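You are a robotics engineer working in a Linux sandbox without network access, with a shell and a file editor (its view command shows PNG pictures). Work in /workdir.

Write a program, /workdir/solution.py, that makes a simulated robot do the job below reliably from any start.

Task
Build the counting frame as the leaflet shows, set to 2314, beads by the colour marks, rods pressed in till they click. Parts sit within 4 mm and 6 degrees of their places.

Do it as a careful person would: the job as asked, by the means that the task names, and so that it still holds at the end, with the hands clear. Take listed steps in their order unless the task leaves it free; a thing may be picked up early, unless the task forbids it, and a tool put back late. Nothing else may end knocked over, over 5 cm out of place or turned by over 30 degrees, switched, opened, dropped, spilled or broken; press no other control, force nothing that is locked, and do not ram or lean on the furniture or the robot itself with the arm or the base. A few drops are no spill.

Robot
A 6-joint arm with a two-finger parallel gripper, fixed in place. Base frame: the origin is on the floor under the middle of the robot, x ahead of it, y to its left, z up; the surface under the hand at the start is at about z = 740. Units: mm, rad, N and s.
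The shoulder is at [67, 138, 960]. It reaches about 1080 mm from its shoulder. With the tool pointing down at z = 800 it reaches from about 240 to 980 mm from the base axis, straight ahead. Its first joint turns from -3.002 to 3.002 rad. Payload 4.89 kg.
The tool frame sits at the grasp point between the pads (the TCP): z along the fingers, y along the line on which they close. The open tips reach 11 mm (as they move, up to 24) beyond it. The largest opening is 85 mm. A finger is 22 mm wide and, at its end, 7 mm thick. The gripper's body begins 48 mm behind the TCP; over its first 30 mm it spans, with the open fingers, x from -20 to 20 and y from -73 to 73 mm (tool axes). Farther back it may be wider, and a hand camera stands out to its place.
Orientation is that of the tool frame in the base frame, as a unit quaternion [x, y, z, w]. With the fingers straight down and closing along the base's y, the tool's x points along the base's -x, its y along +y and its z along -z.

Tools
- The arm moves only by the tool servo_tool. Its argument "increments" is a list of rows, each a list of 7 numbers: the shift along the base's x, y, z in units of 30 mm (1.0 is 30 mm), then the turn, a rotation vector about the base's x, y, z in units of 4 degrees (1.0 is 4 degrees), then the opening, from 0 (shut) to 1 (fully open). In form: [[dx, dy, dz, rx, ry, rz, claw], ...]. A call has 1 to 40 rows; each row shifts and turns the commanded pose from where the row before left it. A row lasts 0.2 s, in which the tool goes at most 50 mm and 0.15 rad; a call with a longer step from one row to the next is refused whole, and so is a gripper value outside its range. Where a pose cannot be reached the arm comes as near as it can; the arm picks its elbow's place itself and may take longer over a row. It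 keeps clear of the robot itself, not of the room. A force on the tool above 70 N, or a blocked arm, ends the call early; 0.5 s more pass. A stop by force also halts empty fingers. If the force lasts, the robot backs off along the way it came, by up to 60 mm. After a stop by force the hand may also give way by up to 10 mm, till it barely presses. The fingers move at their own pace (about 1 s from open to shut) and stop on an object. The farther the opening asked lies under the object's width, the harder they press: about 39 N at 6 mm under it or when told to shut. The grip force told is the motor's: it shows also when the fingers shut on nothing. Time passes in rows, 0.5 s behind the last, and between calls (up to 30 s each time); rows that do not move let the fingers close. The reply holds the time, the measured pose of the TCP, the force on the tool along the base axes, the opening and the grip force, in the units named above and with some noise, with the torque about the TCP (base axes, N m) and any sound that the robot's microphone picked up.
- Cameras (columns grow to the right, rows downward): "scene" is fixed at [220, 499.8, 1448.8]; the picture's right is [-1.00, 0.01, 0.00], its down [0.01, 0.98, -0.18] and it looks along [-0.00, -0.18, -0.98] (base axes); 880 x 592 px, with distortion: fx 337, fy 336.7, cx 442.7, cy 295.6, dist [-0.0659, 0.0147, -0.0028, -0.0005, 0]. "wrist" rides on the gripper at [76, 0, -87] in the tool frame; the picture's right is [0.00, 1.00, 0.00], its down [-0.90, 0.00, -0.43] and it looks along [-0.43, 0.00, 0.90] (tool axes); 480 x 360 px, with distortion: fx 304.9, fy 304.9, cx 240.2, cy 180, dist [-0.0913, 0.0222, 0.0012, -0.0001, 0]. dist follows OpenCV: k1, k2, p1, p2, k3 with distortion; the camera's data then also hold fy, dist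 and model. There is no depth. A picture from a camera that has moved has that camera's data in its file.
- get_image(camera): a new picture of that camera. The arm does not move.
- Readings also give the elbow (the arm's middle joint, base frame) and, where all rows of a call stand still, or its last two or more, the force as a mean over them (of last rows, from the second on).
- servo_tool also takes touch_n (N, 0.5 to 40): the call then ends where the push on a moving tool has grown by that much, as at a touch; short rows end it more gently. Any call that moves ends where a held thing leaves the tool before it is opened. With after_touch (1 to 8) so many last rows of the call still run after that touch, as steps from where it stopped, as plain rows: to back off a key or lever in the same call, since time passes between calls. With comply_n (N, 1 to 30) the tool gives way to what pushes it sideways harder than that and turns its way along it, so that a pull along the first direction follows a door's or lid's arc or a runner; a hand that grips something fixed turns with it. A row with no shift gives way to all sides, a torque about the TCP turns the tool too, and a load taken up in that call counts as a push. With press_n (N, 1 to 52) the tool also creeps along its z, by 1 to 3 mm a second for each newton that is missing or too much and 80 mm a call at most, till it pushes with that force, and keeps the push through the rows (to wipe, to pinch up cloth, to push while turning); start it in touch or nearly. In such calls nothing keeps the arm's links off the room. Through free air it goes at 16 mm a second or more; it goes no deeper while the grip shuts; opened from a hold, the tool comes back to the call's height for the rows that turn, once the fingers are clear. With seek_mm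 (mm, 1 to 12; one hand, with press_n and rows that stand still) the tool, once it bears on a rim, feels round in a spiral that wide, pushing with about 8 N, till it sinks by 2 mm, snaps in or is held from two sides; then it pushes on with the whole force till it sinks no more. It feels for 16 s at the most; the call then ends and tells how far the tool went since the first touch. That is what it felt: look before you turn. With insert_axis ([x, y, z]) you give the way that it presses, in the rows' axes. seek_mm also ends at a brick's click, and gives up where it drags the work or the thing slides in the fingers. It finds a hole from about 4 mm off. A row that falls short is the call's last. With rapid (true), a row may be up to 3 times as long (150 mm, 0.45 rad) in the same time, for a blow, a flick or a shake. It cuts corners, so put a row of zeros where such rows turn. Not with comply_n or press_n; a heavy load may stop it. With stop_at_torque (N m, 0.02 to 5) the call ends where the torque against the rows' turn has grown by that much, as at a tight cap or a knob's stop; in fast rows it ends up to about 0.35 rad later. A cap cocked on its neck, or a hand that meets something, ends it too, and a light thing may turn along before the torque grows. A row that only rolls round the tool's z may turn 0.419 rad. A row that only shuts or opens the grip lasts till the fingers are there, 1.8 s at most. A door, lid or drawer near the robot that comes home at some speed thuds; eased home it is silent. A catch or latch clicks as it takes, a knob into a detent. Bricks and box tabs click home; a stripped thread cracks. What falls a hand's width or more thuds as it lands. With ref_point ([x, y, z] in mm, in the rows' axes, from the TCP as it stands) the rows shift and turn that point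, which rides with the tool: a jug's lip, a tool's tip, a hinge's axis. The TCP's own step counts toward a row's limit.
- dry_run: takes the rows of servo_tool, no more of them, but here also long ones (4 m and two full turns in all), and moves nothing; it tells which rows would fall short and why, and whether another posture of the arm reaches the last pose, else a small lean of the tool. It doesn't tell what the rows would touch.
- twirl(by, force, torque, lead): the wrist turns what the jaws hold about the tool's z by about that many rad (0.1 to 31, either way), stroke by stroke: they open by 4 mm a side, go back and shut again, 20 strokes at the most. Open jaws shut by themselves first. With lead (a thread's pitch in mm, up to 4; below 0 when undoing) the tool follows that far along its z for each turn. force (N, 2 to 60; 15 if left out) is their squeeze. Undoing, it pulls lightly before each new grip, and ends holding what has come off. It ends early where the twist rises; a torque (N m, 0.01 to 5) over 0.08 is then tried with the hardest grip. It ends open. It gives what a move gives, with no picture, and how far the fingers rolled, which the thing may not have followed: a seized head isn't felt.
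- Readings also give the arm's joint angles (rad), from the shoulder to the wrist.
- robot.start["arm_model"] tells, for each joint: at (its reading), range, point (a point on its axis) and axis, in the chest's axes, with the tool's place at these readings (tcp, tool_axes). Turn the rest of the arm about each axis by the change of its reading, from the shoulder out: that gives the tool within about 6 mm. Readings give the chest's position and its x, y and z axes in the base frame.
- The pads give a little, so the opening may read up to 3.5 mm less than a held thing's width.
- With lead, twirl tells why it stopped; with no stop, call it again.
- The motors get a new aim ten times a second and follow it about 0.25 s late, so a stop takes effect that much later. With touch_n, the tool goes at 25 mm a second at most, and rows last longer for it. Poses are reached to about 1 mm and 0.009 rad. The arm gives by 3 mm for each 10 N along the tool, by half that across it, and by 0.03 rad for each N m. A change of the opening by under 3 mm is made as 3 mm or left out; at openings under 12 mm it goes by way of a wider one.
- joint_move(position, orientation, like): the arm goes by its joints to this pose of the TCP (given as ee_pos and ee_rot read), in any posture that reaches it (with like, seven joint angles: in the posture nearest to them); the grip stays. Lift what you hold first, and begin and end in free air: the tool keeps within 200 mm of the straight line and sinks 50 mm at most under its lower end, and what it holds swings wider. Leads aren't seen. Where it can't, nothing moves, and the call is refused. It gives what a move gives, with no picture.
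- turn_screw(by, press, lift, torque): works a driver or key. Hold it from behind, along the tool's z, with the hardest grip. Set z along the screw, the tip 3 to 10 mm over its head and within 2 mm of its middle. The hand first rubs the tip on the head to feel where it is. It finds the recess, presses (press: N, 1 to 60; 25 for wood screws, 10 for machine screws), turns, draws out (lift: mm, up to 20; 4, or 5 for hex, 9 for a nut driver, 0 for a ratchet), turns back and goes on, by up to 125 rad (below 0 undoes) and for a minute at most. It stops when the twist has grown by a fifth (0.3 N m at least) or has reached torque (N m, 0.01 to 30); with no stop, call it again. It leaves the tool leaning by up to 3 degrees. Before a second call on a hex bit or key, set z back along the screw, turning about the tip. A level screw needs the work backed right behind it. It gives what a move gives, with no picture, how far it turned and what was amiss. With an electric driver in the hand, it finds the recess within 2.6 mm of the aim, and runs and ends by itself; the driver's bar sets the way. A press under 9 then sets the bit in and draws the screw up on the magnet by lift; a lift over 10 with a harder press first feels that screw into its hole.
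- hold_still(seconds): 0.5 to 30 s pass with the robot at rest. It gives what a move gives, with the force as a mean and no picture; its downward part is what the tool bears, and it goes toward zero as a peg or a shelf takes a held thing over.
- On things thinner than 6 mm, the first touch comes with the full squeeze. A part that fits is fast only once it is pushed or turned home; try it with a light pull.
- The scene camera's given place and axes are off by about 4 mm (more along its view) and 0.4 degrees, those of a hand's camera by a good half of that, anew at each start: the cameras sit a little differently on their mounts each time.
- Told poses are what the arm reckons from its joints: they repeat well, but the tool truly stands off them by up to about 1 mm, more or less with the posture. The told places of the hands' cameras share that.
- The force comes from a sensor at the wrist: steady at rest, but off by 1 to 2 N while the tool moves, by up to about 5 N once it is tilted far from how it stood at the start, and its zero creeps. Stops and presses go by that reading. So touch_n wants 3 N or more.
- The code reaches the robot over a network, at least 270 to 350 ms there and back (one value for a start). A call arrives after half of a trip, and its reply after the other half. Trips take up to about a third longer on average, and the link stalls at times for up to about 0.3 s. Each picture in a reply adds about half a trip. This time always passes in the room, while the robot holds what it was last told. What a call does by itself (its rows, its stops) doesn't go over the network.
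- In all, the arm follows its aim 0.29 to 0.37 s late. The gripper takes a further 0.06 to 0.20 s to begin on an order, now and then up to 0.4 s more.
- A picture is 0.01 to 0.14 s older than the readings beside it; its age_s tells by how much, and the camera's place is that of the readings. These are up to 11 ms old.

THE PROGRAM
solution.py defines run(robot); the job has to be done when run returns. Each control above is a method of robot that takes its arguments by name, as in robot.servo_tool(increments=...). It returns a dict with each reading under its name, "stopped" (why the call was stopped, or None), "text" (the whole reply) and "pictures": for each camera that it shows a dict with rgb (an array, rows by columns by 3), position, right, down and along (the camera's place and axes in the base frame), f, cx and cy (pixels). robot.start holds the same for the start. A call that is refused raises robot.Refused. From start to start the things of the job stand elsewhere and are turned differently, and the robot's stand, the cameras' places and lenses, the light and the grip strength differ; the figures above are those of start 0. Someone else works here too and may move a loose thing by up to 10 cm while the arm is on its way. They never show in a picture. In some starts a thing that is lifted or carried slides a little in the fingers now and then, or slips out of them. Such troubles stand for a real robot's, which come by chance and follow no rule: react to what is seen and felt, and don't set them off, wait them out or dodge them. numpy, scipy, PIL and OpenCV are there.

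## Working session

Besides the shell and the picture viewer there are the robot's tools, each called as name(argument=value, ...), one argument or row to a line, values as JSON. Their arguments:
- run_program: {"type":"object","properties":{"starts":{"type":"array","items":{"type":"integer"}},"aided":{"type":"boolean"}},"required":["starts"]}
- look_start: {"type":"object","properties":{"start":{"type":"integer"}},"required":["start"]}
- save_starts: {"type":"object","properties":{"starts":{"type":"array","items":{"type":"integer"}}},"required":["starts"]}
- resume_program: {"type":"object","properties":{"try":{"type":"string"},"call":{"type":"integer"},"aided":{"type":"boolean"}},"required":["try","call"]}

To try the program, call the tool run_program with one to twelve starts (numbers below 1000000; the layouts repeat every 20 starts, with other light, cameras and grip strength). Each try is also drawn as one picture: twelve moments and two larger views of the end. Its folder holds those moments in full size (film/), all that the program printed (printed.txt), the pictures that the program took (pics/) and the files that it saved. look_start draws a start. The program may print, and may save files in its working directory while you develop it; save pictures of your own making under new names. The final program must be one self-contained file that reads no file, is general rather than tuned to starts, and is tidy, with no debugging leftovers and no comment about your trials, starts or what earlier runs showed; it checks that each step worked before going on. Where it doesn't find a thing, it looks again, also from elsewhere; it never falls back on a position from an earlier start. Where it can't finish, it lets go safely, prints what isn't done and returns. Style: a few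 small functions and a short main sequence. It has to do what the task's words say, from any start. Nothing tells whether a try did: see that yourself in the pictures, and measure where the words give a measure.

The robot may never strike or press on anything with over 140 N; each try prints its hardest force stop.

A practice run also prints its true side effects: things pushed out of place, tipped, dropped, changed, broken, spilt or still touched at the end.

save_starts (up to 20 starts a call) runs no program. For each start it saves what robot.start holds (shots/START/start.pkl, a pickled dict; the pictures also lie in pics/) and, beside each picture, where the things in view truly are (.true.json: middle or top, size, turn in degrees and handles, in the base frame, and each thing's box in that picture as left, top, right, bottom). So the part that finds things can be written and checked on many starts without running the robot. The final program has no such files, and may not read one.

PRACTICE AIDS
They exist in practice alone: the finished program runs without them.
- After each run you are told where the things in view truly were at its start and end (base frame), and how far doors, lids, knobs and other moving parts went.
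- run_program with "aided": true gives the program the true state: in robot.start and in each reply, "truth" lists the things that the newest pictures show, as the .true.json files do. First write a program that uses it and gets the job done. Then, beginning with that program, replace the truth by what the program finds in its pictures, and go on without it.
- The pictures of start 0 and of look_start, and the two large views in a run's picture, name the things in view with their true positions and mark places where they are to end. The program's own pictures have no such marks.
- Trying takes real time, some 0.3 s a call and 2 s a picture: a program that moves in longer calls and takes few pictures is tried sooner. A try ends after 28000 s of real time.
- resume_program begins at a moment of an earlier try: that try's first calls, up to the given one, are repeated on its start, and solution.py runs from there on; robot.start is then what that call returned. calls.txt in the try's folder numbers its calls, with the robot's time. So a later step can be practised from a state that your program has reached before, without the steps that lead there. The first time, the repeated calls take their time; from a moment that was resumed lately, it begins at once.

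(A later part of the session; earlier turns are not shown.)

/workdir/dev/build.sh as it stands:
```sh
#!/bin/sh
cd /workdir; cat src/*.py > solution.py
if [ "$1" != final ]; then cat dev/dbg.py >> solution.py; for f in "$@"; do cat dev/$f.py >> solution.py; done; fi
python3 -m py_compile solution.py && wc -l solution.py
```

```bash
cd /workdir && cat src/f_work.py src/g_job.py
```

```text
# ---------------------------------------------------------------- knowing the table

class Work:
    """What is known of the frame and of the loose parts, and the ways to look for them."""

    def __init__(self, arm):
        self.arm, self.frame = arm, None
        self.stacks = {}                        # the number of beads on each rod that is in
        self.leads = defaultdict(list)          # where loose parts of each kind were last seen
        self.failed = []                        # grasps that did not work
        self.tall = None                        # points on the tall things around the part last taken

    @property
    def facing(self):
        return heading(self.frame[:3, 1])

    def at(self, x, y, z, turn=0.0):
        """A pose at a place in the frame's axes, facing the base's front, or turned from that."""
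        return self.frame @ pose((x, y, z), UP * (90 + turn))

    def place_of(self, at):
        return transform(inverse(self.frame), at[:3, 3])

    def nearby(self, poses):
        return [at for at in poses if np.all(abs(self.place_of(at)[:2] - (0, -130)) < (560, 280))]

    def view_from(self, x, y, z):
        return self.arm.look_from(self.at(x, y, z) @ hand())

    def columns(self):
        """The rods that are in and the beads on them, as convex point sets."""
        solids = []
        for colour, count in self.stacks.items():
            hole = self.at(HOLES[colour], 0, 0)
            for radius, top in ((7, ROD_TOP), (21, BEAD_HEIGHT * count)):
                if top:
                    solids.append(transform(hole, rings(*((radius, z) for z in np.linspace(0, top, 12)))))
        return solids

    def obstacles(self, view, solids=()):
        """Points on what the hand has to keep clear of, the leaflets behind the work included."""
        solids = [*solids, *self.columns()]
        base = box(range(-135, 136, 10), range(-47, 48, 10), (0,))
        behind = box(range(-600, 601, 20), (210,), range(0, 201, 20))
        return np.vstack([clutter(view.without(transform(self.frame, BASE_BLOCK), *self.columns())),
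                          transform(self.frame, base), transform(self.frame, behind), *solids])

    def track_frame(self, view):
        frame, share = fit(view.without(*self.columns()), BASE, self.frame, (4, 4, 0.1, 0, 0, 1))
        if share > 0.55:
            self.frame = frame
        return share > 0.55

    def find_frame(self, views):
        """Find the base in these views or by looking round from high up; gives a view from above it."""
        pivot = np.append(self.arm.tool[:2, 3], BASE_Z + 450)
        around = (self.arm.look_from(backed(hand(pivot, heading(pivot) + turn, 25), -120), 800)
                  for turn in (0, -60, 60, -120, 120))
        known = self.frame
        for view in itertools.chain(views, around):
            for self.frame in find_frames(view)[:2]:
                above = self.view_from(0, -20, 200)
                for self.frame in find_frames(above)[:1]:
                    if self.track_frame(above) and self.track_frame(above):
                        return above
        self.frame = known
        raise GiveUp("the base is nowhere to be seen")

    def calibrate(self):
        arm, views, offsets = self.arm, [], []
        for *spot, pitch in ((0, 0, 170, 0, 0), (0, -40, 110, 0, 20), (0, 0, 90, 90, 0),
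                             (0, 0, 80, 0, 0), (0, 0, 90, -90, 0), (0, 30, 120, 0, -20)):
            arm.move(within_reach(self.at(*spot) @ hand(pitch=pitch)))
            views.append(arm.look())
            offsets.append(views[-1].told[:3, 3] - transform(arm.tool, CAMERA_IN_TOOL))
        arm.mount, frame = fit_mount(views, self.frame)
        arm.drift = np.mean(offsets, axis=0)
        self.frame = pose(-arm.drift) @ frame

    def loose(self, view, kind):
        return distinct(self.nearby(kind.find(view.without(*self.columns()), self.frame)), 15)

    def survey(self, spots):
        views = [self.view_from(x, y, 300) for x, y in spots]
        self.leads.clear()
        for kind in (STANDING_ROD, *BEADS.values(), BAR):
            parts = distinct([at for view in views for at in self.loose(view, kind)], 22)
            self.leads[kind] = sorted(parts, key=lambda at: np.linalg.norm(at[:2, 3]))

    def locate(self, kind):
        """Find a part of this kind and look at it from above: gives it, its like, and the view."""
        for spots in ((), *SURVEYS):
            if spots:
                self.survey(spots)
            leads = self.leads[kind]
            for _ in range(12):
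                if not leads:
                    break
                lead = leads.pop(0)
                x, y, _ = self.place_of(lead)
                view = self.view_from(x, y - 25, 190)
                parts = sorted(self.loose(view, kind), key=lambda at: distance(at, lead))
                if parts:
                    leads[:] = distinct([parts[0]] + leads, 22)
                    if np.linalg.norm((parts[0] - lead)[:2, 3]) < 40:
                        return parts[0], parts[1:], view
        raise Lost("the part is nowhere to be seen")

    def sticks(self, view, kind):
        """Roughly where a rod or the bar has fallen; what stands is left out, and the base's front."""
        standing = [*self.loose(view, STANDING_ROD), *self.leads[STANDING_ROD]]
        front = transform(self.frame, box((-137, 137), (-50, -42), (-BASE_HEIGHT, 0)))
        view = view.without(front, *self.columns(), *map(STANDING_ROD.room, standing))
        return self.nearby(find_sticks(view, kind.length, kind.width))


# ---------------------------------------------------------------- handling parts

def crowding(tool, opening, obstacles, load=None):
    """How far obstacles reach into the room that the hand needs on its way down to a pose."""
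    x, y, z = transform(inverse(tool), obstacles).T
    tip = tip_depth(opening)
    rooms = [(-11, 11, opening / 2 + 8, tip, 8), (-13, 13, opening / 2 + 26, tip - 34, 6),
             (-20, 20, 73, -48, 10), (-50, 100, 45, -66, 10)]
    if load is not None:
        rooms.append((load[:, 0].min(), *load.max(0), 25))
    gaps = [np.max([back - x, x - front, abs(y) - wide, z - deep], axis=0).min(initial=99) - margin
            for back, front, wide, deep, margin in rooms]
    return -np.minimum(gaps, 0).sum()


def choose_grasp(work, grasps, opening, obstacles):
    """The cheapest grasp that is in reach and has room; those that failed are tried last."""
    def usable(tool):
        return (reachable(tool) and reachable(backed(tool, APPROACH))
                and abs(wrapped(yaw_of(tool) - heading(tool[:3, 3]))) < 150
                and transform(tool, CAMERA_IN_TOOL)[2] > BOARD_Z + 45)

    def cost(tool):
        failures = sum(distance(tool, at) < 25 and abs(tool[:3, 1] @ at[:3, 1]) > 0.8 for at in work.failed)
        turn = abs(wrapped(yaw_of(tool) - work.facing))
        return crowding(tool, opening, obstacles) + 0.02 * turn + 12 * failures

    grasps = [(own + cost(tool), part, tool) for part, tool, own in grasps if usable(tool)]
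    if not grasps:
        raise Retry("the part is out of reach")
    return min(grasps, key=lambda grasp: grasp[0])[1:]


def fetch(work, kind):
    """Take a part, after a last look at it from close by."""
    arm = work.arm
    part, others, view = work.locate(kind)
    obstacles = work.obstacles(view.without(kind.room(part)), [transform(at, kind.hull) for at in others])
    obstacles = obstacles[obstacles[:, 2] > transform(part, kind.hull)[:, 2].min() + 4]
    work.tall = obstacles[obstacles[:, 2] > BASE_Z + 3]
    part, tool = choose_grasp(work, kind.grasps(part), kind.opening, obstacles)
    held = inverse(tool) @ part
    arm.opening = kind.opening
    arm.travel(backed(tool, APPROACH))
    seen, share = kind.refit(arm.look(), part)
    tried = any(distance(tool, at) < 25 for at in work.failed)
    work.failed.append(tool)
    if share < 0.4 or np.linalg.norm((seen - part)[:2, 3]) > 8:
        raise Retry("the part has moved")
    left = arm.feel(seen @ inverse(held), 5, 5)
    if left > (7 if tried else 3):
        arm.move(backed(arm.tool, APPROACH))
        raise Retry("something is in the fingers' way")
    if left > 2:
        arm.move(backed(arm.tool, 1.5))
    arm.take(kind, held)
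    work.failed.clear()
    work.leads[kind].pop(0)


def carry(work, goal):
    """Bring the held part to a pose, keeping it low and going round the frame where there is room."""
    arm = work.arm
    if distance(arm.tool, goal) < 30:
        return arm.move(goal)
    corner = placed(arm.tool, work.at(work.place_of(arm.tool)[0], work.place_of(goal)[1], 0)[:3, 3])
    for height, via in itertools.product((45, 70, 95, 120), ([], [corner])):
        way = [within_reach(raised(at, BOARD_Z + height - transform(at, arm.load)[:, 2].min()))
               for at in (arm.tool, *via, goal)] + [goal]
        poses = [at for a, b in zip(way, way[1:]) for at in poses_between(a, b, 15)]
        if not any(crowding(at, arm.width, work.tall, arm.load) for at in poses):
            for at in way:
                arm.move(at)
            return
    arm.travel(goal)


def put_down(work):
    """Lay the held part as flat as it will go on a free place in front of the base."""
    arm, kind = work.arm, work.arm.kind
    view = work.view_from(0, -90, 260)
    obstacles = work.obstacles(view.without(transform(arm.tool, arm.load)))
    level = min((hand(yaw=work.facing - 90, pitch=pitch) for pitch in range(-45, 31, 5)),
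                key=lambda tool: np.ptp(transform(tool @ arm.held, kind.hull)[:, 2]) + tool[2, 2])
    foot = np.append((level @ arm.held)[:2, 3], transform(level, arm.load)[:, 2].min())
    spots = transform(work.frame, box(range(-240, 241, 15), range(-170, -74, 5), (-BASE_HEIGHT,)))
    tool = min((placed(level, spot - foot) for spot in spots), key=lambda at:
               crowding(at, kind.opening, obstacles, arm.load) + 0.02 * distance(at, work.at(100, -120, 0)))
    arm.travel(raised(tool, 60))
    arm.feel(raised(tool, -12), 3)
    arm.move(raised(arm.tool, 2))
    work.leads[LYING_ROD if kind is STANDING_ROD else kind].insert(0, tool @ arm.held)
    arm.release(kind)


def take_stick(work, kind, stick, view):
    """Feel down astride a fallen rod or bar, whose height is not known, and take it."""
    arm, opening = work.arm, kind.width + 14
    flat = placed(stick, (*stick[:2, 3], level_under(work.frame, stick)))
    grasps = [(raised(part, 5), pinch(part @ pose((x, y, 0)), kind.width, 0), 0.1 * abs(x) + 0.3 * abs(y))
              for part in (flat, flat @ pose(turn=UP * 180))
              for x, y, _ in box((-45, -25, 0, 25, 45), (-4, 0, 4), (0,))]
    outline = transform(stick, box((-kind.length / 2, kind.length / 2), (-opening / 2, opening / 2), (0,)))
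    obstacles = work.obstacles(view.without(outline), map(STANDING_ROD.room, work.loose(view, STANDING_ROD)))
    part, tool = choose_grasp(work, grasps, opening, obstacles[obstacles[:, 2] > flat[2, 3] + 4])
    work.failed.append(tool)
    arm.opening = opening
    arm.travel(raised(tool, BASE_HEIGHT + ROD_TOP + 30))
    arm.feel(raised(tool, -BOARD_HEIGHT - 3))
    arm.move(raised(arm.tool, 2))
    arm.take(kind, inverse(tool) @ part @ pose(turn=(0, 90 * (kind is LYING_ROD), 0)))
    work.failed.clear()


def make_room(work, kind, stick):
    """Push a stick that lies along the base out past its end, or lay the bar away from a rod beside it."""
    arm, (x, y, _) = work.arm, work.place_of(stick)
    if abs(x) < 100 and 25 < abs(y) < 75 and abs(stick[:3, 0] @ work.frame[:3, 0]) > 0.95:
        side, z = np.sign(y), level_under(work.frame, stick) - BASE_Z + 7
        start, end = (backed(work.at(along - kind.length / 2, y + 4 * side, z) @ hand(pitch=-25 * side),
                             tip_depth(0)) for along in (x - 40, 111))
        arm.opening = 0.0
        arm.travel(raised(start, 45))
        if arm.feel(start) < 3:
            arm.feel(end, 5, 10)
        arm.move(backed(arm.tool, APPROACH))
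        return True
    if kind is not BAR and any(np.all(abs((inverse(at) @ stick)[:2, 3]) < (170, 35)) for at in work.leads[BAR]):
        fetch(work, BAR)
        put_down(work)
        return True
    return False


def rescue(work, kind):
    """Look for a rod or the bar that has fallen, and lay it where it can be taken properly."""
    for x, y in itertools.chain(*SURVEYS):
        if work.arm.held is not None:
            break
        sticks = work.sticks(work.view_from(x, y, 300), kind)
        for _ in range(2):
            if sticks:
                yaw = work.facing + (heading(sticks[0][:3, 0]) - work.facing + 90) % 180 - 90
                view = work.arm.look_from(hand(raised(sticks[0], 200)[:3, 3], yaw), 160)
                sticks = work.sticks(view, kind)
        if sticks:
            if work.failed and make_room(work, kind, sticks[0]):
                raise Retry("the part lay too close to another")
            take_stick(work, kind, sticks[0], view)
    if work.arm.held is not None:
        put_down(work)


def measure(work, x, y, z, turn=0.0):
    """Hold the part at a place by the frame, and measure how it sits in the fingers."""
    arm, kind = work.arm, work.arm.kind
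    slides = [(0, 0), (6, 0), (12, 0), (18, 0), (0, 6), (0, -6), (0, 20), (0, -20)]
    for shift in (0, 0, 10, -10, 0):
        carry(work, within_reach(work.at(x, y + shift, z, turn) @ inverse(arm.held)))
        view = arm.look()
        shape = [(transform(arm.held, points), name) for points, name in kind.shape]
        guesses = [arm.tool @ pose(UP * slide, (0, swing, 0)) for slide, swing in slides]
        tool, share = best_fit(view, shape, guesses, (2, 0.5, 4, 0.7, 5, 0.5), 0.8)
        before = arm.load
        if share > kind.enough:
            arm.held = inverse(arm.tool) @ tool @ arm.held
        if not work.track_frame(view.without(transform(arm.tool @ arm.held, kind.hull))):
            work.find_frame([view])
        elif share > kind.enough and np.abs(arm.load - before).max() < 2.5:
            return
    put_down(work)
    raise Retry("the part cannot be made out in the fingers")


def lower(arm, goal, gap, short, force):
    """Feel the held part down from gap above its goal to within short of it, trying beside a rim."""
    for x, y in ((0, 0), (1.5, 0), (-1.5, 0), (0, 1.5), (0, -1.5), (3, 0), (-3, 0)):
        tool = goal @ pose((x, y, 0)) @ inverse(arm.held)
        arm.settle(raised(tool, gap))
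        if arm.feel(tool, 3) < short or arm.feel(tool, 1.5, force) < short:
            return
    arm.move(raised(tool, gap + 15))
    raise Retry("the part does not go in")


def tap(work, x, height, force):
    """Press down on the frame with shut fingers; gives the height that was met, if any."""
    arm, met = work.arm, None
    tool = backed(work.at(x, 0, height, -90) @ hand(), tip_depth(0))
    arm.opening = 0.0
    arm.travel(raised(tool, 30))
    arm.settle(raised(tool, 22))
    if arm.feel(raised(tool, -6), 2) > 1.5:
        arm.press(force)
        met = work.place_of(arm.tool)[2] - tip_depth(0)
    arm.move(raised(tool, 30))
    return met


# ---------------------------------------------------------------- the steps

def find_base(work):
    arm = work.arm
    views = [View(picture, arm.tool[:3, 3], 800) for picture in arm.robot.start["pictures"].values()]
    arm.cast = work.find_frame(views).cast
    work.calibrate()


def measure_rod(work, x):
    """See the rod's tip against a colour mark, then touch the base to learn how far off it is."""
    arm, tip = work.arm, -UP * ROD_LENGTH / 2
    sight = transform(inverse(arm.held), CAMERA_IN_TOOL) - tip
    measure(work, x, MARK_Y + 30 * sight[0] / sight[2], 30 + ROD_LENGTH / 2)
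    tool = work.at(x, MARK_Y / 2, ROD_LENGTH / 2) @ inverse(arm.held)
    arm.move(raised(tool, 25))
    arm.feel(raised(tool, -15), 2.5)
    sight = transform(arm.held, tip) - CAMERA_IN_TOOL
    gap = work.place_of(arm.tool @ arm.held @ pose(tip))[2]
    arm.held = pose(-sight * gap / (arm.tool[2, :3] @ sight)) @ arm.held
    arm.move(raised(arm.tool, 12))


def insert_rod(work, x):
    arm = work.arm
    if arm.held is None:
        fetch(work, LYING_ROD if work.leads[LYING_ROD] else STANDING_ROD)
    measure_rod(work, x)
    lower(arm, work.at(x, 0, ROD_TOP - ROD_LENGTH / 2 - 3), HOLE_DEPTH + 9, 12, 13)
    arm.press(16)
    arm.release(arm.kind)


def set_rod(work, colour):
    """Stand a rod in its hole and press it in till it clicks."""
    arm, x = work.arm, HOLES[colour]
    arm.clicked = False
    with suppress(Lost):
        insert_rod(work, x)
    for force in (20, 30, 5):
        if not arm.clicked and (height := tap(work, x, ROD_TOP, force)) is None:
            persevere(rescue, work, LYING_ROD)
            raise Retry("the rod is not in its hole")
    if not arm.clicked and height > ROD_TOP + 1:
        raise GiveUp("the rod does not click in")
    work.stacks[colour] = 0


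def thread_bead(work, colour):
    arm, x, turn = work.arm, HOLES[colour], 90 * np.sign(HOLES[colour])
    if arm.held is None:
        fetch(work, BEADS[colour])
    if angle(arm.held[:3, 2], -UP) > MOST_SKEW + 5 or arm.width < arm.kind.width - 4:
        put_down(work)
        raise Retry("the bead sat crooked in the fingers")
    measure(work, x, -95, ROD_TOP + 38, turn)
    height = max(ROD_TOP - 57, BEAD_HEIGHT * (work.stacks[colour] + 0.5) + 3)
    lower(arm, work.at(x, 0, height, turn), ROD_TOP + 15 - height, ROD_TOP - 15 - height, 9)
    arm.grip(arm.kind.opening)


def count_stack(work, colour):
    view = work.view_from(HOLES[colour] / 2, -55, 185)
    if not work.track_frame(view):
        work.find_frame([view])
        raise Retry("the base has moved")
    work.stacks[colour] = count_beads(view, work.frame, colour)


def add_bead(work, colour, number):
    """Thread a bead, and see that the rod then carries this many."""
    if work.stacks[colour] < number:
        try:
            thread_bead(work, colour)
        except Lost:
            work.leads[BEADS[colour]].insert(0, pose((*work.arm.tool[:2, 3], BOARD_Z)))
        persevere(count_stack, work, colour)
    if work.stacks[colour] < number:
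        raise Retry("the bead is not on its rod")


def fit_bar(work):
    arm = work.arm
    if arm.held is None:
        fetch(work, BAR)
    turn = 90 * np.sign(wrapped(yaw_of(arm.tool) - work.facing))
    measure(work, 0, -110, ROD_TOP + 38, turn)
    lower(arm, work.at(0, 0, BAR_TOP - BAR_HEIGHT / 2 - 2, turn), BAR_HOLE_DEPTH + 8, 6, 9)
    arm.release(BAR)


def set_bar(work):
    """Put the bar on the rods, and feel that both its ends are down."""
    with suppress(Lost):
        fit_bar(work)
    heights = [tap(work, x, BAR_TOP, 6) for x in (-78, 78)]
    if any(height is None or abs(height - BAR_TOP) > 3 for height in heights):
        persevere(rescue, work, BAR)
        raise Retry("the bar is not down on the rods")


def withdraw(work):
    """Leave the hand empty, and clear of the work."""
    if work.arm.held is not None:
        put_down(work)
    if work.frame is not None:
        work.arm.travel(work.at(0, -140, 260) @ hand())


def run(robot):
    work = Work(Arm(robot))
    steps = [("finding the base", find_base)]
    steps += [(f"the {colour} rod", set_rod, colour) for colour in HOLES]
    steps += [(f"{colour} bead {n}", add_bead, colour, n)
              for colour, count in COUNTS.items() for n in range(1, count + 1)]
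    steps += [("the top bar", set_bar)]
    for done, (_, step, *arguments) in enumerate(steps):
        try:
            persevere(step, work, *arguments)
        except (GiveUp, robot.Refused) as reason:
            print(f"Stopped: {reason}. Not done: {', '.join(name for name, *_ in steps[done:])}.")
            break
    with suppress(GiveUp, robot.Refused):
        persevere(withdraw, work)
```

```bash
cd /workdir && cat dev/dbg.py dev/drop.py dev/dropbar.py dev/mkresume.py && dev/build.sh && awk 'length>110' solution.py; ls runs
```

```text
# ======== development logging (not part of the final program)
import pickle, traceback, time as _time
np.set_printoptions(precision=2, suppress=True, linewidth=200)
_LOG = open("log.txt", "w"); _S = {"n": 0, "o": None, "calls": 0, "ev": []}
def _log(*a): print(f"[{_S['calls']} {_S['o']['clock'] if _S['o'] else 0:.0f}]", *a, file=_LOG, flush=True)
def _rv(T): return Rotation.from_matrix(T[:3, :3]).as_rotvec(degrees=True)
def _p(T): return "None" if T is None else f"{T[:3, 3]} {_rv(T)}"
def _name(k): return getattr(k, "colour", type(k).__name__) if isinstance(k, Kind) else k
def _args(a): return [_name(x) for x in a if isinstance(x, (str, int, Kind))]
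_SKIP = ('clock','ee_pos','ee_rot','force','wrist_torque','width','grip_force','joint angles','elbow','chest position','chest axes',"joints allow a turn about the tool's z of",'mean force')
class _Robot:
    def __init__(s, r): s.r = r; s.start = r.start; _S["o"] = r.start
    def __getattr__(s, n): return getattr(s.r, n)
    def servo_tool(s, **k):
        o = s.r.servo_tool(**k); _S["o"] = o; _S["calls"] += 1
        extra = [l for l in o['text'].split('\n') if l.split(':')[0] not in _SKIP]
        big = np.linalg.norm(o["force"]) > 8 and "press_n" not in k and "touch_n" not in k
        if extra or len(k) > 1 or big or o["stopped"]: _log("   servo", {a: b for a, b in k.items() if a != "increments"}, np.array(o["ee_pos"]), "F", o["force"], "w", o["width"], "stopped" if o["stopped"] else "", str(extra)[:110])
        if "thud" in o["text"] and "touch_n" not in k and k["increments"][0][6] == 0: _S["ev"].append(f"thud@{_S['calls']}")
        if "left the tool" in o["text"]: _S["ev"].append(f"SLIP@{_S['calls']}")
        if "out of reach" in o["text"]: _S["ev"].append(f"reach@{_S['calls']}")
        if big: _S["ev"].append(f"F{np.linalg.norm(o['force']):.0f}@{_S['calls']}")
        return o
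    def get_image(s, **k):
        _S["calls"] += 1; _S["pic"] = s.r.get_image(**k); return _S["pic"]
_look = Arm.look
def look(self, *a):
    v = _look(self, *a); _S["n"] += 1
    pic = dict(_S["pic"]["pictures"]["wrist"]); del pic["rgb"]
    cv2.imwrite(f"v{_S['calls']:03d}.png", _S["pic"]["pictures"]["wrist"]["rgb"][..., ::-1])
    pickle.dump(dict(pic=pic, tool=self.tool, width=self.width, cast=self.cast, mount=self.mount, drift=self.drift, held=self.held, frame=_S["work"].frame, stacks=dict(_S["work"].stacks), truth=_S["pic"].get("truth"), extent=v.extent, leads={_name(k): list(l) for k, l in _S["work"].leads.items()}), open(f"v{_S['calls']:03d}.pkl", "wb"))
    return v
Arm.look = look
def _wrap(owner, name, show=lambda r, *a: ""):
    f = getattr(owner, name) if owner else globals()[name]
    def g(*a, **k):
        try: r = f(*a, **k)
        except (Retry, GiveUp) as e:
            _log(name, _args(a), "RAISED", repr(e))
            if owner is None and name in _STEPS: _S["ev"].append(f"{name}{''.join(map(str, _args(a)))}@{_S['calls']}:{str(e)[4:28]}")
            raise
        _log(name, _args(a), show(r, *a)); return r
    setattr(owner, name, g) if owner else globals().__setitem__(name, g)
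_STEPS = ("set_rod", "add_bead", "set_bar", "find_base", "rescue")
for _n in _STEPS: _wrap(None, _n)
def _uv(w, at): return tuple(w.place_of(at).round().astype(int).tolist())
_wrap(None, "tap", lambda r, *a: r)
_wrap(None, "fit_mount", lambda r, *a: f"{_p(r[0])} {_p(r[1])}")
_wrap(None, "count_stack", lambda r, w, c: w.stacks[c])
_wrap(None, "choose_grasp", lambda r, w, g, o, obs: f"part {_uv(w, r[0])} tilt {angle(r[0][:3,2], UP):.0f} yaw {wrapped(yaw_of(r[1]) - w.facing):.0f} held {_p(inverse(r[1]) @ r[0] @ pose(turn=(0,180,0)))} crowd {crowding(r[1], o, obs):.1f}")
_wrap(Work, "survey", lambda r, w, *a: {_name(k): [_uv(w, p) for p in v] for k, v in w.leads.items()})
_wrap(Work, "sticks", lambda r, w, *a: [(_uv(w, p), round(wrapped(heading(p[:3, 0]) - w.facing))) for p in distinct(r, 30)[:3]])
_wrap(None, "fetch", lambda r, w, *a: w.arm.width)
_wrap(None, "make_room", lambda r, *a: r)
_wrap(None, "carry", lambda r, w, *a: _S.pop("path", ""))
_move = Arm.move
def _mv(self, goal, *a):
    if self.held is not None: _S["path"] = _S.get("path", "")[-120:] + f" ({_uv(_S['work'], goal)[:2]} {transform(goal, self.load)[:, 2].min() - BOARD_Z:.0f})"
    else: _S["path"] = ""
    return _move(self, goal, *a)
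Arm.move = _mv
_wrap(None, "take_stick", lambda r, w, *a: w.arm.width)
_wrap(Work, "find_frame", lambda r, w, *a: _p(w.frame))
_wrap(None, "put_down", lambda r, w: _uv(w, w.arm.tool))
_wrap(None, "measure", lambda r, w, *a: f"held {_p(w.arm.held @ pose(turn=(0,180,0)))} frame {_p(w.frame)}")
_wrap(None, "measure_rod", lambda r, w, *a: f"held {_p(w.arm.held @ pose(turn=(0,180,0)))}")
_wrap(Arm, "settle", lambda r, a, g: f"err {(a.tool - g)[:3, 3]} {angle(a.tool[:3,2], g[:3,2]):.2f} load {np.abs(transform(a.tool, a.load) - transform(g, a.load))[:, :2].max():.2f}")
_wrap(Arm, "feel", lambda r, a, g, *_: f"left {r:.1f} err {(a.tool - g)[:3, 3]}")
_fit = fit
def fit(*a, **k):
    r = _fit(*a, **k); c = [f.name for f in traceback.extract_stack(limit=4)]
    if c[2] == "track_frame" or c[1] == "measure" or ("fetch" in c and c[2] == "refit"): _log("   fit", c[2], f"share {r[1]:.2f} moved", _p(inverse(a[2]) @ r[0]))
    return r
_init = Work.__init__
def _winit(self, *a): _init(self, *a); _S["work"] = self
Work.__init__ = _winit
_run = run
def run(robot):
    try: _run(_Robot(robot))
    except Exception: print(traceback.format_exc()[-700:])
    print("calls", _S["calls"], "t", _S["o"]["clock"], "events", " ".join(_S["ev"])[:900])

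# ======== development: let parts fall on purpose, to practise recovery
_DROP = {"rod": 0.3, "bead": 0.3, "bar": 0.7}; _PATH = {"rod": 520, "bead": 520, "bar": 300}; _MOST = {"rod": 2, "bead": 3, "bar": 1}
_D = {"left": None, "holding": False, "rng": None, "n": {}}
_servo = _Robot.servo_tool
def _dropping(s, **k):
    if _D["rng"] is None: _D["rng"] = np.random.default_rng(int(s.start["pictures"]["wrist"]["rgb"].sum()))
    rows = [list(r) for r in k["increments"]]
    if _D["left"] is not None and len(k) == 1 and rows[0][6] == 0:
        for i, r in enumerate(rows):
            _D["left"] -= 30 * np.linalg.norm(r[:3])
            if _D["left"] < 0:
                _D["left"] = None; _D["holding"] = False; w = _S["o"]["width"]
                rows = rows[:i] + [r[:6] + [min((w + 14) / 85, 1)] for r in rows[i:i + 3]]
                _servo(s, increments=rows); _S["ev"].append(f"DROP {_D['kind']}@{_S['calls']}"); _log("DROP", _D["kind"])
                return _servo(s, increments=[[0] * 7] * 2)
    o = _servo(s, **k)
    holding = rows[-1][6] == 0 and o["width"] > 5
    if holding and not _D["holding"] and not np.any(rows):
        kind = _D["kind"] = "rod" if o["width"] < 13 else "bar" if o["width"] < 28 else "bead"
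        if _D["rng"].random() < _DROP[kind] and _D["n"].get(kind, 0) < _MOST[kind]:
            _D["left"] = _D["rng"].uniform(40, _PATH[kind]); _D["n"][kind] = _D["n"].get(kind, 0) + 1
    if not holding: _D["left"] = None
    _D["holding"] = holding
    return o
_Robot.servo_tool = _dropping

import os
_B = {"v": np.random.default_rng(int.from_bytes(os.urandom(4), "big")).uniform(-75, -5)}
_servo = _Robot.servo_tool
def _dropping(s, **k):
    w = _S["work"]; rows = [list(r) for r in k["increments"]]
    if _B["v"] is not None and w.arm.held is not None and w.arm.kind is BAR and len(k) == 1:
        p = w.arm.tool.copy()
        if w.place_of(p)[2] > 100 and w.place_of(pose(p[:3, 3] + 30 * np.sum(rows, 0)[:3]))[1] > _B["v"]:
            total = np.sum(rows, 0); v0 = w.place_of(p)[1]; v1 = w.place_of(pose(p[:3, 3] + 30 * total[:3]))[1]
            f = (_B["v"] - v0) / (v1 - v0)
            _servo(s, increments=[list(total[:6] * f / 4) + [0]] * 4)
            _servo(s, increments=[[0] * 6 + [0.42]] * 2); _S["ev"].append(f"DROP at v={_B['v']:.0f}"); _B["v"] = None
            _servo(s, increments=[[0, 0, 1, 0, 0, 0, 0.42]] * 3)
            t = [t for t in s.get_image(camera="scene")["truth"] + s.get_image(camera="wrist")["truth"] if t["name"] == "top bar"]
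            _S["ev"].append(str([(w.place_of(pose(x["centre"])).round().tolist(), x["yaw"], x["tilt"]) for x in t[:1]]))
            return _servo(s, increments=[[0] * 7] * 2)
    return _servo(s, **k)
_Robot.servo_tool = _dropping
import sys,pickle,numpy as np
d=pickle.load(open(f'runs/{sys.argv[1]}/v{int(sys.argv[2]):03d}.pkl','rb'))
A=lambda x:'np.array(%r)'%np.asarray(x).tolist()
open('dev/resume.py','w').write(f'''
def find_base(work):
    a = work.arm; a.cast, a.mount, a.drift, work.frame = {A(d['cast'])}, {A(d['mount'])}, {A(d['drift'])}, {A(d['frame'])}
    work.stacks.update({d['stacks']!r}); a.width = a.opening = 85.0
    for k, l in {{ {', '.join(repr(k)+': ['+','.join(map(A,l))+']' for k,l in d['leads'].items())} }}.items():
        work.leads[{{"Bar": BAR, "StandingRod": STANDING_ROD, "LyingRod": LYING_ROD, **BEADS}}[k]] = l
_set_rod = set_rod
def set_rod(work, colour):
    if colour not in work.stacks: _set_rod(work, colour)
''')
1249 solution.py
    if kind is not BAR and any(np.all(abs((inverse(at) @ stick)[:2, 3]) < (170, 35)) for at in work.leads[BAR]):
_SKIP = ('clock','ee_pos','ee_rot','force','wrist_torque','width','grip_force','joint angles','elbow','chest position','chest axes',"joints allow a turn about the tool's z of",'mean force')
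        if extra or len(k) > 1 or big or o["stopped"]: _log("   servo", {a: b for a, b in k.items() if a != "increments"}, np.array(o["ee_pos"]), "F", o["force"], "w", o["width"], "stopped" if o["stopped"] else "", str(extra)[:110])
        if "thud" in o["text"] and "touch_n" not in k and k["increments"][0][6] == 0: _S["ev"].append(f"thud@{_S['calls']}")
    pickle.dump(dict(pic=pic, tool=self.tool, width=self.width, cast=self.cast, mount=self.mount, drift=self.drift, held=self.held, frame=_S["work"].frame, stacks=dict(_S["work"].stacks), truth=_S["pic"].get("truth"), extent=v.extent, leads={_name(k): list(l) for k, l in _S["work"].leads.items()}), open(f"v{_S['calls']:03d}.pkl", "wb"))
            if owner is None and name in _STEPS: _S["ev"].append(f"{name}{''.join(map(str, _args(a)))}@{_S['calls']}:{str(e)[4:28]}")
_wrap(None, "choose_grasp", lambda r, w, g, o, obs: f"part {_uv(w, r[0])} tilt {angle(r[0][:3,2], UP):.0f} yaw {wrapped(yaw_of(r[1]) - w.facing):.0f} held {_p(inverse(r[1]) @ r[0] @ pose(turn=(0,180,0)))} crowd {crowding(r[1], o, obs):.1f}")
_wrap(Work, "sticks", lambda r, w, *a: [(_uv(w, p), round(wrapped(heading(p[:3, 0]) - w.facing))) for p in distinct(r, 30)[:3]])
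    if self.held is not None: _S["path"] = _S.get("path", "")[-120:] + f" ({_uv(_S['work'], goal)[:2]} {transform(goal, self.load)[:, 2].min() - BOARD_Z:.0f})"
_wrap(Arm, "settle", lambda r, a, g: f"err {(a.tool - g)[:3, 3]} {angle(a.tool[:3,2], g[:3,2]):.2f} load {np.abs(transform(a.tool, a.load) - transform(g, a.load))[:, :2].max():.2f}")
    if c[2] == "track_frame" or c[1] == "measure" or ("fetch" in c and c[2] == "refit"): _log("   fit", c[2], f"share {r[1]:.2f} moved", _p(inverse(a[2]) @ r[0]))
002_start1
003_start1
004_start1
005_start1
007_start0
007_start10
007_start15
007_start17
007_start6
007_start9
008_start0
009_start1
009_start10
009_start11
009_start12
009_start2
009_start3
009_start4
009_start5
009_start6
009_start7
009_start8
009_start9
010_start1
010_start11
010_start12
010_start13
010_start14
010_start16
010_start18
010_start3
010_start4
010_start5
010_start7
010_start8
013_start14
013_start2
013_start53
013_start9
014_start1
014_start10
014_start15
014_start17
014_start19
014_start20
014_start3
014_start6
015_start1
015_start10
015_start14
015_start15
015_start19
015_start2
015_start20
015_start53
016_start100
016_start101
016_start102
016_start103
016_start104
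016_start105
016_start106
016_start107
016_start108
016_start109
017_start100
017_start101
017_start106
```

run_program(
  starts=[110,111,112,113,114,115],
)

```text
start 110: the program ran to its end; ended at 675 s after 364 calls; force stops 0; side effects: none; picture: runs/018_start110/film.png
truly, at the start (base frame, mm): counting bead middle [771.0, 495.0, 757.0], turned -45.0 degrees; counting bead middle [250.0, 663.0, 757.0], turned -144.0 degrees; counting bead middle [807.0, 373.0, 757.0], turned 163.0 degrees; counting bead middle [354.0, 735.0, 757.0], turned -45.0 degrees; counting bead middle [626.0, 357.0, 757.0], turned -45.0 degrees; counting bead middle [868.0, 431.0, 757.0], turned 14.0 degrees; counting bead middle [402.0, 673.0, 757.0], turned -45.0 degrees; counting bead middle [754.0, 297.0, 754.0], turned -38.0 degrees; counting bead middle [352.0, 614.0, 757.0], turned -45.0 degrees; counting bead middle [700.0, 424.0, 757.0], turned -45.0 degrees; top bar middle [495.0, 495.0, 757.0], turned -42.0 degrees; wooden rod middle [416.0, 792.0, 821.0], turned -135.0 degrees; wooden rod middle [453.0, 829.0, 821.0], turned -135.0 degrees; wooden rod middle [453.0, 755.0, 821.0], turned -135.0 degrees; wooden rod middle [489.0, 792.0, 821.0], turned -135.0 degrees
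truly, at the end (base frame, mm): counting bead middle [524.0, 657.0, 807.0], turned -135.0 degrees; counting bead middle [525.0, 656.0, 789.0], turned 135.0 degrees; counting bead middle [570.0, 612.0, 825.0], turned 70.0 degrees; counting bead middle [568.0, 613.0, 807.0], turned -135.0 degrees; counting bead middle [568.0, 613.0, 789.0], turned -135.0 degrees; counting bead middle [613.0, 568.0, 789.0], turned 87.0 degrees; counting bead middle [656.0, 525.0, 807.0], turned 48.0 degrees; counting bead middle [656.0, 524.0, 825.0], turned 135.0 degrees; counting bead middle [657.0, 525.0, 789.0], turned 45.0 degrees; counting bead middle [657.0, 525.0, 843.0], turned 44.0 degrees; top bar middle [591.0, 591.0, 888.0], turned -45.0 degrees; wooden rod middle [569.0, 612.0, 825.0], turned -135.0 degrees; wooden rod middle [656.0, 525.0, 825.0], turned -135.0 degrees; wooden rod middle [525.0, 656.0, 825.0], turned -135.0 degrees; wooden rod middle [613.0, 569.0, 825.0], turned -135.0 degrees; counting frame base middle [591.0, 590.0, 764.0], turned -45.0 degrees
calls 364 t 674.6 events

start 111: the program ran to its end; ended at 735 s after 408 calls; force stops 0; side effects: none; picture: runs/018_start111/film.png
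truly, at the start (base frame, mm): counting bead middle [665.0, 389.0, 757.0], turned -45.0 degrees; counting bead middle [184.0, 573.0, 757.0], turned -45.0 degrees; counting bead middle [756.0, 195.0, 749.0], turned -71.0 degrees; counting bead middle [247.0, 629.0, 757.0], turned -45.0 degrees; counting bead middle [520.0, 251.0, 757.0], turned -45.0 degrees; counting bead middle [804.0, 251.0, 749.0], turned -173.0 degrees; counting bead middle [295.0, 567.0, 757.0], turned -45.0 degrees; counting bead middle [590.0, 209.0, 757.0], turned -45.0 degrees; counting bead middle [246.0, 508.0, 757.0], turned -45.0 degrees; counting bead middle [594.0, 318.0, 757.0], turned -45.0 degrees; top bar middle [389.0, 389.0, 757.0], turned -42.0 degrees; wooden rod middle [310.0, 686.0, 821.0], turned -135.0 degrees; wooden rod middle [346.0, 723.0, 821.0], turned -135.0 degrees; wooden rod middle [346.0, 649.0, 821.0], turned -135.0 degrees; wooden rod middle [383.0, 686.0, 821.0], turned -135.0 degrees
truly, at the end (base frame, mm): counting bead middle [418.0, 550.0, 807.0], turned -135.0 degrees; counting bead middle [419.0, 550.0, 789.0], turned -135.0 degrees; counting bead middle [463.0, 507.0, 825.0], turned -158.0 degrees; counting bead middle [463.0, 506.0, 807.0], turned -135.0 degrees; counting bead middle [463.0, 507.0, 789.0], turned -135.0 degrees; counting bead middle [506.0, 462.0, 789.0], turned -89.0 degrees; counting bead middle [549.0, 420.0, 825.0], turned 45.0 degrees; counting bead middle [550.0, 419.0, 807.0], turned 43.0 degrees; counting bead middle [551.0, 418.0, 789.0], turned 43.0 degrees; counting bead middle [551.0, 419.0, 843.0], turned 45.0 degrees; top bar middle [485.0, 484.0, 888.0], turned -45.0 degrees; wooden rod middle [462.0, 507.0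, 825.0], turned -137.0 degrees; wooden rod middle [550.0, 419.0, 825.0], turned -135.0 degrees; wooden rod middle [419.0, 550.0, 825.0], turned -135.0 degrees; wooden rod middle [506.0, 463.0, 825.0], turned -135.0 degrees; counting frame base middle [484.0, 485.0, 764.0], turned -45.0 degrees
calls 408 t 735.1 events add_beadgreen1@266:part has moved

start 112: the program ran to its end; ended at 977 s after 537 calls; force stops 0; side effects: none; picture: runs/018_start112/film.png
truly, at the start (base frame, mm): counting bead middle [806.0, 389.0, 757.0], turned -45.0 degrees; counting bead middle [319.0, 593.0, 757.0], turned 134.0 degrees; counting bead middle [917.0, 239.0, 749.0], turned 48.0 degrees; counting bead middle [389.0, 629.0, 757.0], turned -45.0 degrees; counting bead middle [661.0, 251.0, 757.0], turned -45.0 degrees; counting bead middle [956.0, 297.0, 749.0], turned -33.0 degrees; counting bead middle [437.0, 567.0, 757.0], turned -45.0 degrees; counting bead middle [831.0, 194.0, 749.0], turned 69.0 degrees; counting bead middle [387.0, 508.0, 757.0], turned -45.0 degrees; counting bead middle [735.0, 318.0, 757.0], turned -45.0 degrees; top bar middle [530.0, 389.0, 757.0], turned -42.0 degrees; wooden rod middle [451.0, 686.0, 821.0], turned -135.0 degrees; wooden rod middle [488.0, 723.0, 821.0], turned -135.0 degrees; wooden rod middle [488.0, 649.0, 821.0], turned -135.0 degrees; wooden rod middle [525.0, 686.0, 821.0], turned -135.0 degrees; yellow t-shirt middle [270.0, 780.0, 792.0], its own corners (two of the hem, then the upper outer ends) [[331.0, 876.0, 795.0], [382.0, 821.0, 789.0], [338.0, 753.0, 791.0], [248.0, 846.0, 792.0]], the middle of its top edge [348.0, 861.0, 791.0], 27% lying open
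truly, at the end (base frame, mm): counting bead middle [561.0, 549.0, 807.0], turned -134.0 degrees; counting bead middle [561.0, 550.0, 789.0], turned 45.0 degrees; counting bead middle [604.0, 506.0, 825.0], turned -56.0 degrees; counting bead middle [604.0, 506.0, 807.0], turned -130.0 degrees; counting bead middle [605.0, 507.0, 789.0], turned -134.0 degrees; counting bead middle [649.0, 463.0, 789.0], turned 71.0 degrees; counting bead middle [692.0, 419.0, 807.0], turned 42.0 degrees; counting bead middle [692.0, 420.0, 843.0], turned 62.0 degrees; counting bead middle [692.0, 419.0, 789.0], turned 46.0 degrees; counting bead middle [694.0, 420.0, 825.0], turned 42.0 degrees; top bar middle [626.0, 485.0, 888.0], turned -45.0 degrees; wooden rod middle [605.0, 507.0, 825.0], turned -135.0 degrees; wooden rod middle [693.0, 419.0, 825.0], turned -135.0 degrees; wooden rod middle [561.0, 550.0, 825.0], turned -135.0 degrees; wooden rod middle [649.0, 463.0, 825.0], turned -135.0 degrees; counting frame base middle [627.0, 485.0, 764.0], turned -45.0 degrees
truly, parts that move: room door lever turns from 0 (shut) to 40 (open) degrees: -0 at the start, -0 to -0 on the way, -0 at the end
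calls 537 t 976.9 events add_beadblue4@370:part does not go in add_beadblue4@412:part does not go in add_beadblue4@421:bead sat crooked in the  add_beadblue4@469:part does not go in

start 113: the program ran to its end; ended at 702 s after 364 calls; force stops 0; side effects: none; picture: runs/018_start113/film.png
truly, at the start (base frame, mm): counting bead middle [877.0, 389.0, 757.0], turned -45.0 degrees; counting bead middle [379.0, 581.0, 757.0], turned 97.0 degrees; counting bead middle [898.0, 272.0, 757.0], turned -33.0 degrees; counting bead middle [459.0, 629.0, 757.0], turned -45.0 degrees; counting bead middle [732.0, 251.0, 757.0], turned -45.0 degrees; counting bead middle [967.0, 214.0, 749.0], turned 97.0 degrees; counting bead middle [508.0, 567.0, 757.0], turned -45.0 degrees; counting bead middle [839.0, 184.0, 757.0], turned -50.0 degrees; counting bead middle [458.0, 508.0, 757.0], turned -45.0 degrees; counting bead middle [806.0, 318.0, 757.0], turned -45.0 degrees; top bar middle [601.0, 389.0, 757.0], turned -42.0 degrees; wooden rod middle [522.0, 686.0, 821.0], turned -135.0 degrees; wooden rod middle [558.0, 723.0, 821.0], turned -135.0 degrees; wooden rod middle [558.0, 649.0, 821.0], turned -135.0 degrees; wooden rod middle [595.0, 686.0, 821.0], turned -135.0 degrees; room door lever middle [971.0, -209.0, 1021.0], turned to -0.0 degrees (shut 0.0, open 40.0)
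truly, at the end (base frame, mm): counting bead middle [630.0, 551.0, 807.0], turned -125.0 degrees; counting bead middle [630.0, 550.0, 789.0], turned -8.0 degrees; counting bead middle [675.0, 506.0, 825.0], turned -117.0 degrees; counting bead middle [675.0, 507.0, 807.0], turned -135.0 degrees; counting bead middle [675.0, 507.0, 789.0], turned -120.0 degrees; counting bead middle [718.0, 463.0, 789.0], turned -174.0 degrees; counting bead middle [763.0, 420.0, 807.0], turned 46.0 degrees; counting bead middle [761.0, 418.0, 825.0], turned 39.0 degrees; counting bead middle [761.0, 419.0, 789.0], turned 46.0 degrees; counting bead middle [762.0, 420.0, 843.0], turned 45.0 degrees; top bar middle [696.0, 485.0, 888.0], turned -45.0 degrees; wooden rod middle [762.0, 419.0, 825.0], turned -135.0 degrees; wooden rod middle [631.0, 550.0, 825.0], turned -135.0 degrees; wooden rod middle [718.0, 463.0, 825.0], turned -135.0 degrees; counting frame base middle [696.0, 485.0, 764.0], turned -45.0 degrees; craft board middle [668.0, 456.0, 744.0], turned -45.0 degrees
truly, parts that move: room door lever turns from 0 (shut) to 40 (open) degrees: -0 at the start, -0 to -0 on the way, -0 at the end
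calls 364 t 702.0 events

start 114: the program ran to its end; ended at 685 s after 361 calls; force stops 0; side effects: none; picture: runs/018_start114/film.png
truly, at the start (base frame, mm): counting bead middle [806.0, 389.0, 757.0], turned -45.0 degrees; counting bead middle [309.0, 593.0, 757.0], turned 22.0 degrees; counting bead middle [850.0, 214.0, 749.0], turned 119.0 degrees; counting bead middle [390.0, 666.0, 757.0], turned 69.0 degrees; counting bead middle [661.0, 251.0, 757.0], turned -45.0 degrees; counting bead middle [902.0, 290.0, 751.0], turned -174.0 degrees; counting bead middle [437.0, 567.0, 757.0], turned -45.0 degrees; counting bead middle [836.0, 126.0, 749.0], turned 94.0 degrees; counting bead middle [387.0, 508.0, 757.0], turned -45.0 degrees; counting bead middle [735.0, 318.0, 757.0], turned -45.0 degrees; top bar middle [530.0, 389.0, 757.0], turned -42.0 degrees; wooden rod middle [451.0, 686.0, 821.0], turned -135.0 degrees; wooden rod middle [488.0, 723.0, 821.0], turned -135.0 degrees; wooden rod middle [488.0, 649.0, 821.0], turned -135.0 degrees; wooden rod middle [525.0, 686.0, 821.0], turned -135.0 degrees; yellow t-shirt middle [271.0, 780.0, 792.0], its own corners (two of the hem, then the upper outer ends) [[331.0, 876.0, 795.0], [382.0, 821.0, 789.0], [338.0, 753.0, 791.0], [248.0, 846.0, 792.0]], the middle of its top edge [348.0, 861.0, 791.0], 27% lying open
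truly, at the end (base frame, mm): counting bead middle [559.0, 550.0, 807.0], turned -148.0 degrees; counting bead middle [561.0, 550.0, 789.0], turned -42.0 degrees; counting bead middle [604.0, 507.0, 825.0], turned 27.0 degrees; counting bead middle [604.0, 506.0, 807.0], turned 24.0 degrees; counting bead middle [604.0, 507.0, 789.0], turned -135.0 degrees; counting bead middle [649.0, 463.0, 789.0], turned -148.0 degrees; counting bead middle [692.0, 418.0, 807.0], turned 45.0 degrees; counting bead middle [691.0, 419.0, 843.0], turned -178.0 degrees; counting bead middle [691.0, 419.0, 789.0], turned 45.0 degrees; counting bead middle [691.0, 419.0, 825.0], turned 28.0 degrees; top bar middle [626.0, 484.0, 888.0], turned -45.0 degrees; wooden rod middle [604.0, 507.0, 825.0], turned -134.0 degrees; wooden rod middle [692.0, 419.0, 825.0], turned -135.0 degrees; wooden rod middle [560.0, 550.0, 825.0], turned -134.0 degrees; wooden rod middle [648.0, 463.0, 825.0], turned -135.0 degrees; counting frame base middle [626.0, 485.0, 764.0], turned -45.0 degrees
truly, parts that move: room door lever turns from 0 (shut) to 40 (open) degrees: -0 at the start, -0 to -0 on the way, -0 at the end
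calls 361 t 685.2 events

start 115: the program ran to its end; ended at 696 s after 357 calls; force stops 0; side effects: none; picture: runs/018_start115/film.png
truly, at the start (base frame, mm): counting bead middle [700.0, 354.0, 757.0], turned -45.0 degrees; counting bead middle [185.0, 522.0, 757.0], turned 57.0 degrees; counting bead middle [727.0, 116.0, 749.0], turned -18.0 degrees; counting bead middle [283.0, 594.0, 757.0], turned -45.0 degrees; counting bead middle [555.0, 216.0, 757.0], turned -45.0 degrees; counting bead middle [759.0, 274.0, 757.0], turned -166.0 degrees; counting bead middle [331.0, 532.0, 757.0], turned -45.0 degrees; counting bead middle [611.0, 126.0, 757.0], turned 163.0 degrees; counting bead middle [281.0, 472.0, 757.0], turned -45.0 degrees; counting bead middle [629.0, 283.0, 757.0], turned -45.0 degrees; top bar middle [424.0, 354.0, 757.0], turned -42.0 degrees; wooden rod middle [345.0, 651.0, 821.0], turned -135.0 degrees; wooden rod middle [382.0, 687.0, 821.0], turned -135.0 degrees; wooden rod middle [382.0, 614.0, 821.0], turned -135.0 degrees; wooden rod middle [419.0, 651.0, 821.0], turned -135.0 degrees; craft board middle [491.0, 421.0, 744.0], turned -45.0 degrees
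truly, at the end (base frame, mm): counting bead middle [453.0, 515.0, 807.0], turned -136.0 degrees; counting bead middle [454.0, 516.0, 789.0], turned -40.0 degrees; counting bead middle [498.0, 472.0, 825.0], turned -113.0 degrees; counting bead middle [499.0, 470.0, 807.0], turned -136.0 degrees; counting bead middle [499.0, 470.0, 789.0], turned -136.0 degrees; counting bead middle [542.0, 428.0, 789.0], turned -87.0 degrees; counting bead middle [585.0, 384.0, 825.0], turned 44.0 degrees; counting bead middle [585.0, 384.0, 807.0], turned -112.0 degrees; counting bead middle [585.0, 384.0, 789.0], turned 44.0 degrees; counting bead middle [585.0, 384.0, 843.0], turned 44.0 degrees; top bar middle [520.0, 449.0, 888.0], turned -45.0 degrees; wooden rod middle [498.0, 471.0, 825.0], turned -135.0 degrees; wooden rod middle [586.0, 383.0, 825.0], turned -135.0 degrees; wooden rod middle [454.0, 515.0, 825.0], turned -135.0 degrees; wooden rod middle [542.0, 427.0, 825.0], turned -135.0 degrees; counting frame base middle [520.0, 449.0, 764.0], turned -45.0 degrees
truly, parts that move: room door lever turns from 0 (shut) to 40 (open) degrees: -0 at the start, -0 to -0 on the way, -0 at the end
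calls 357 t 696.1 events
```

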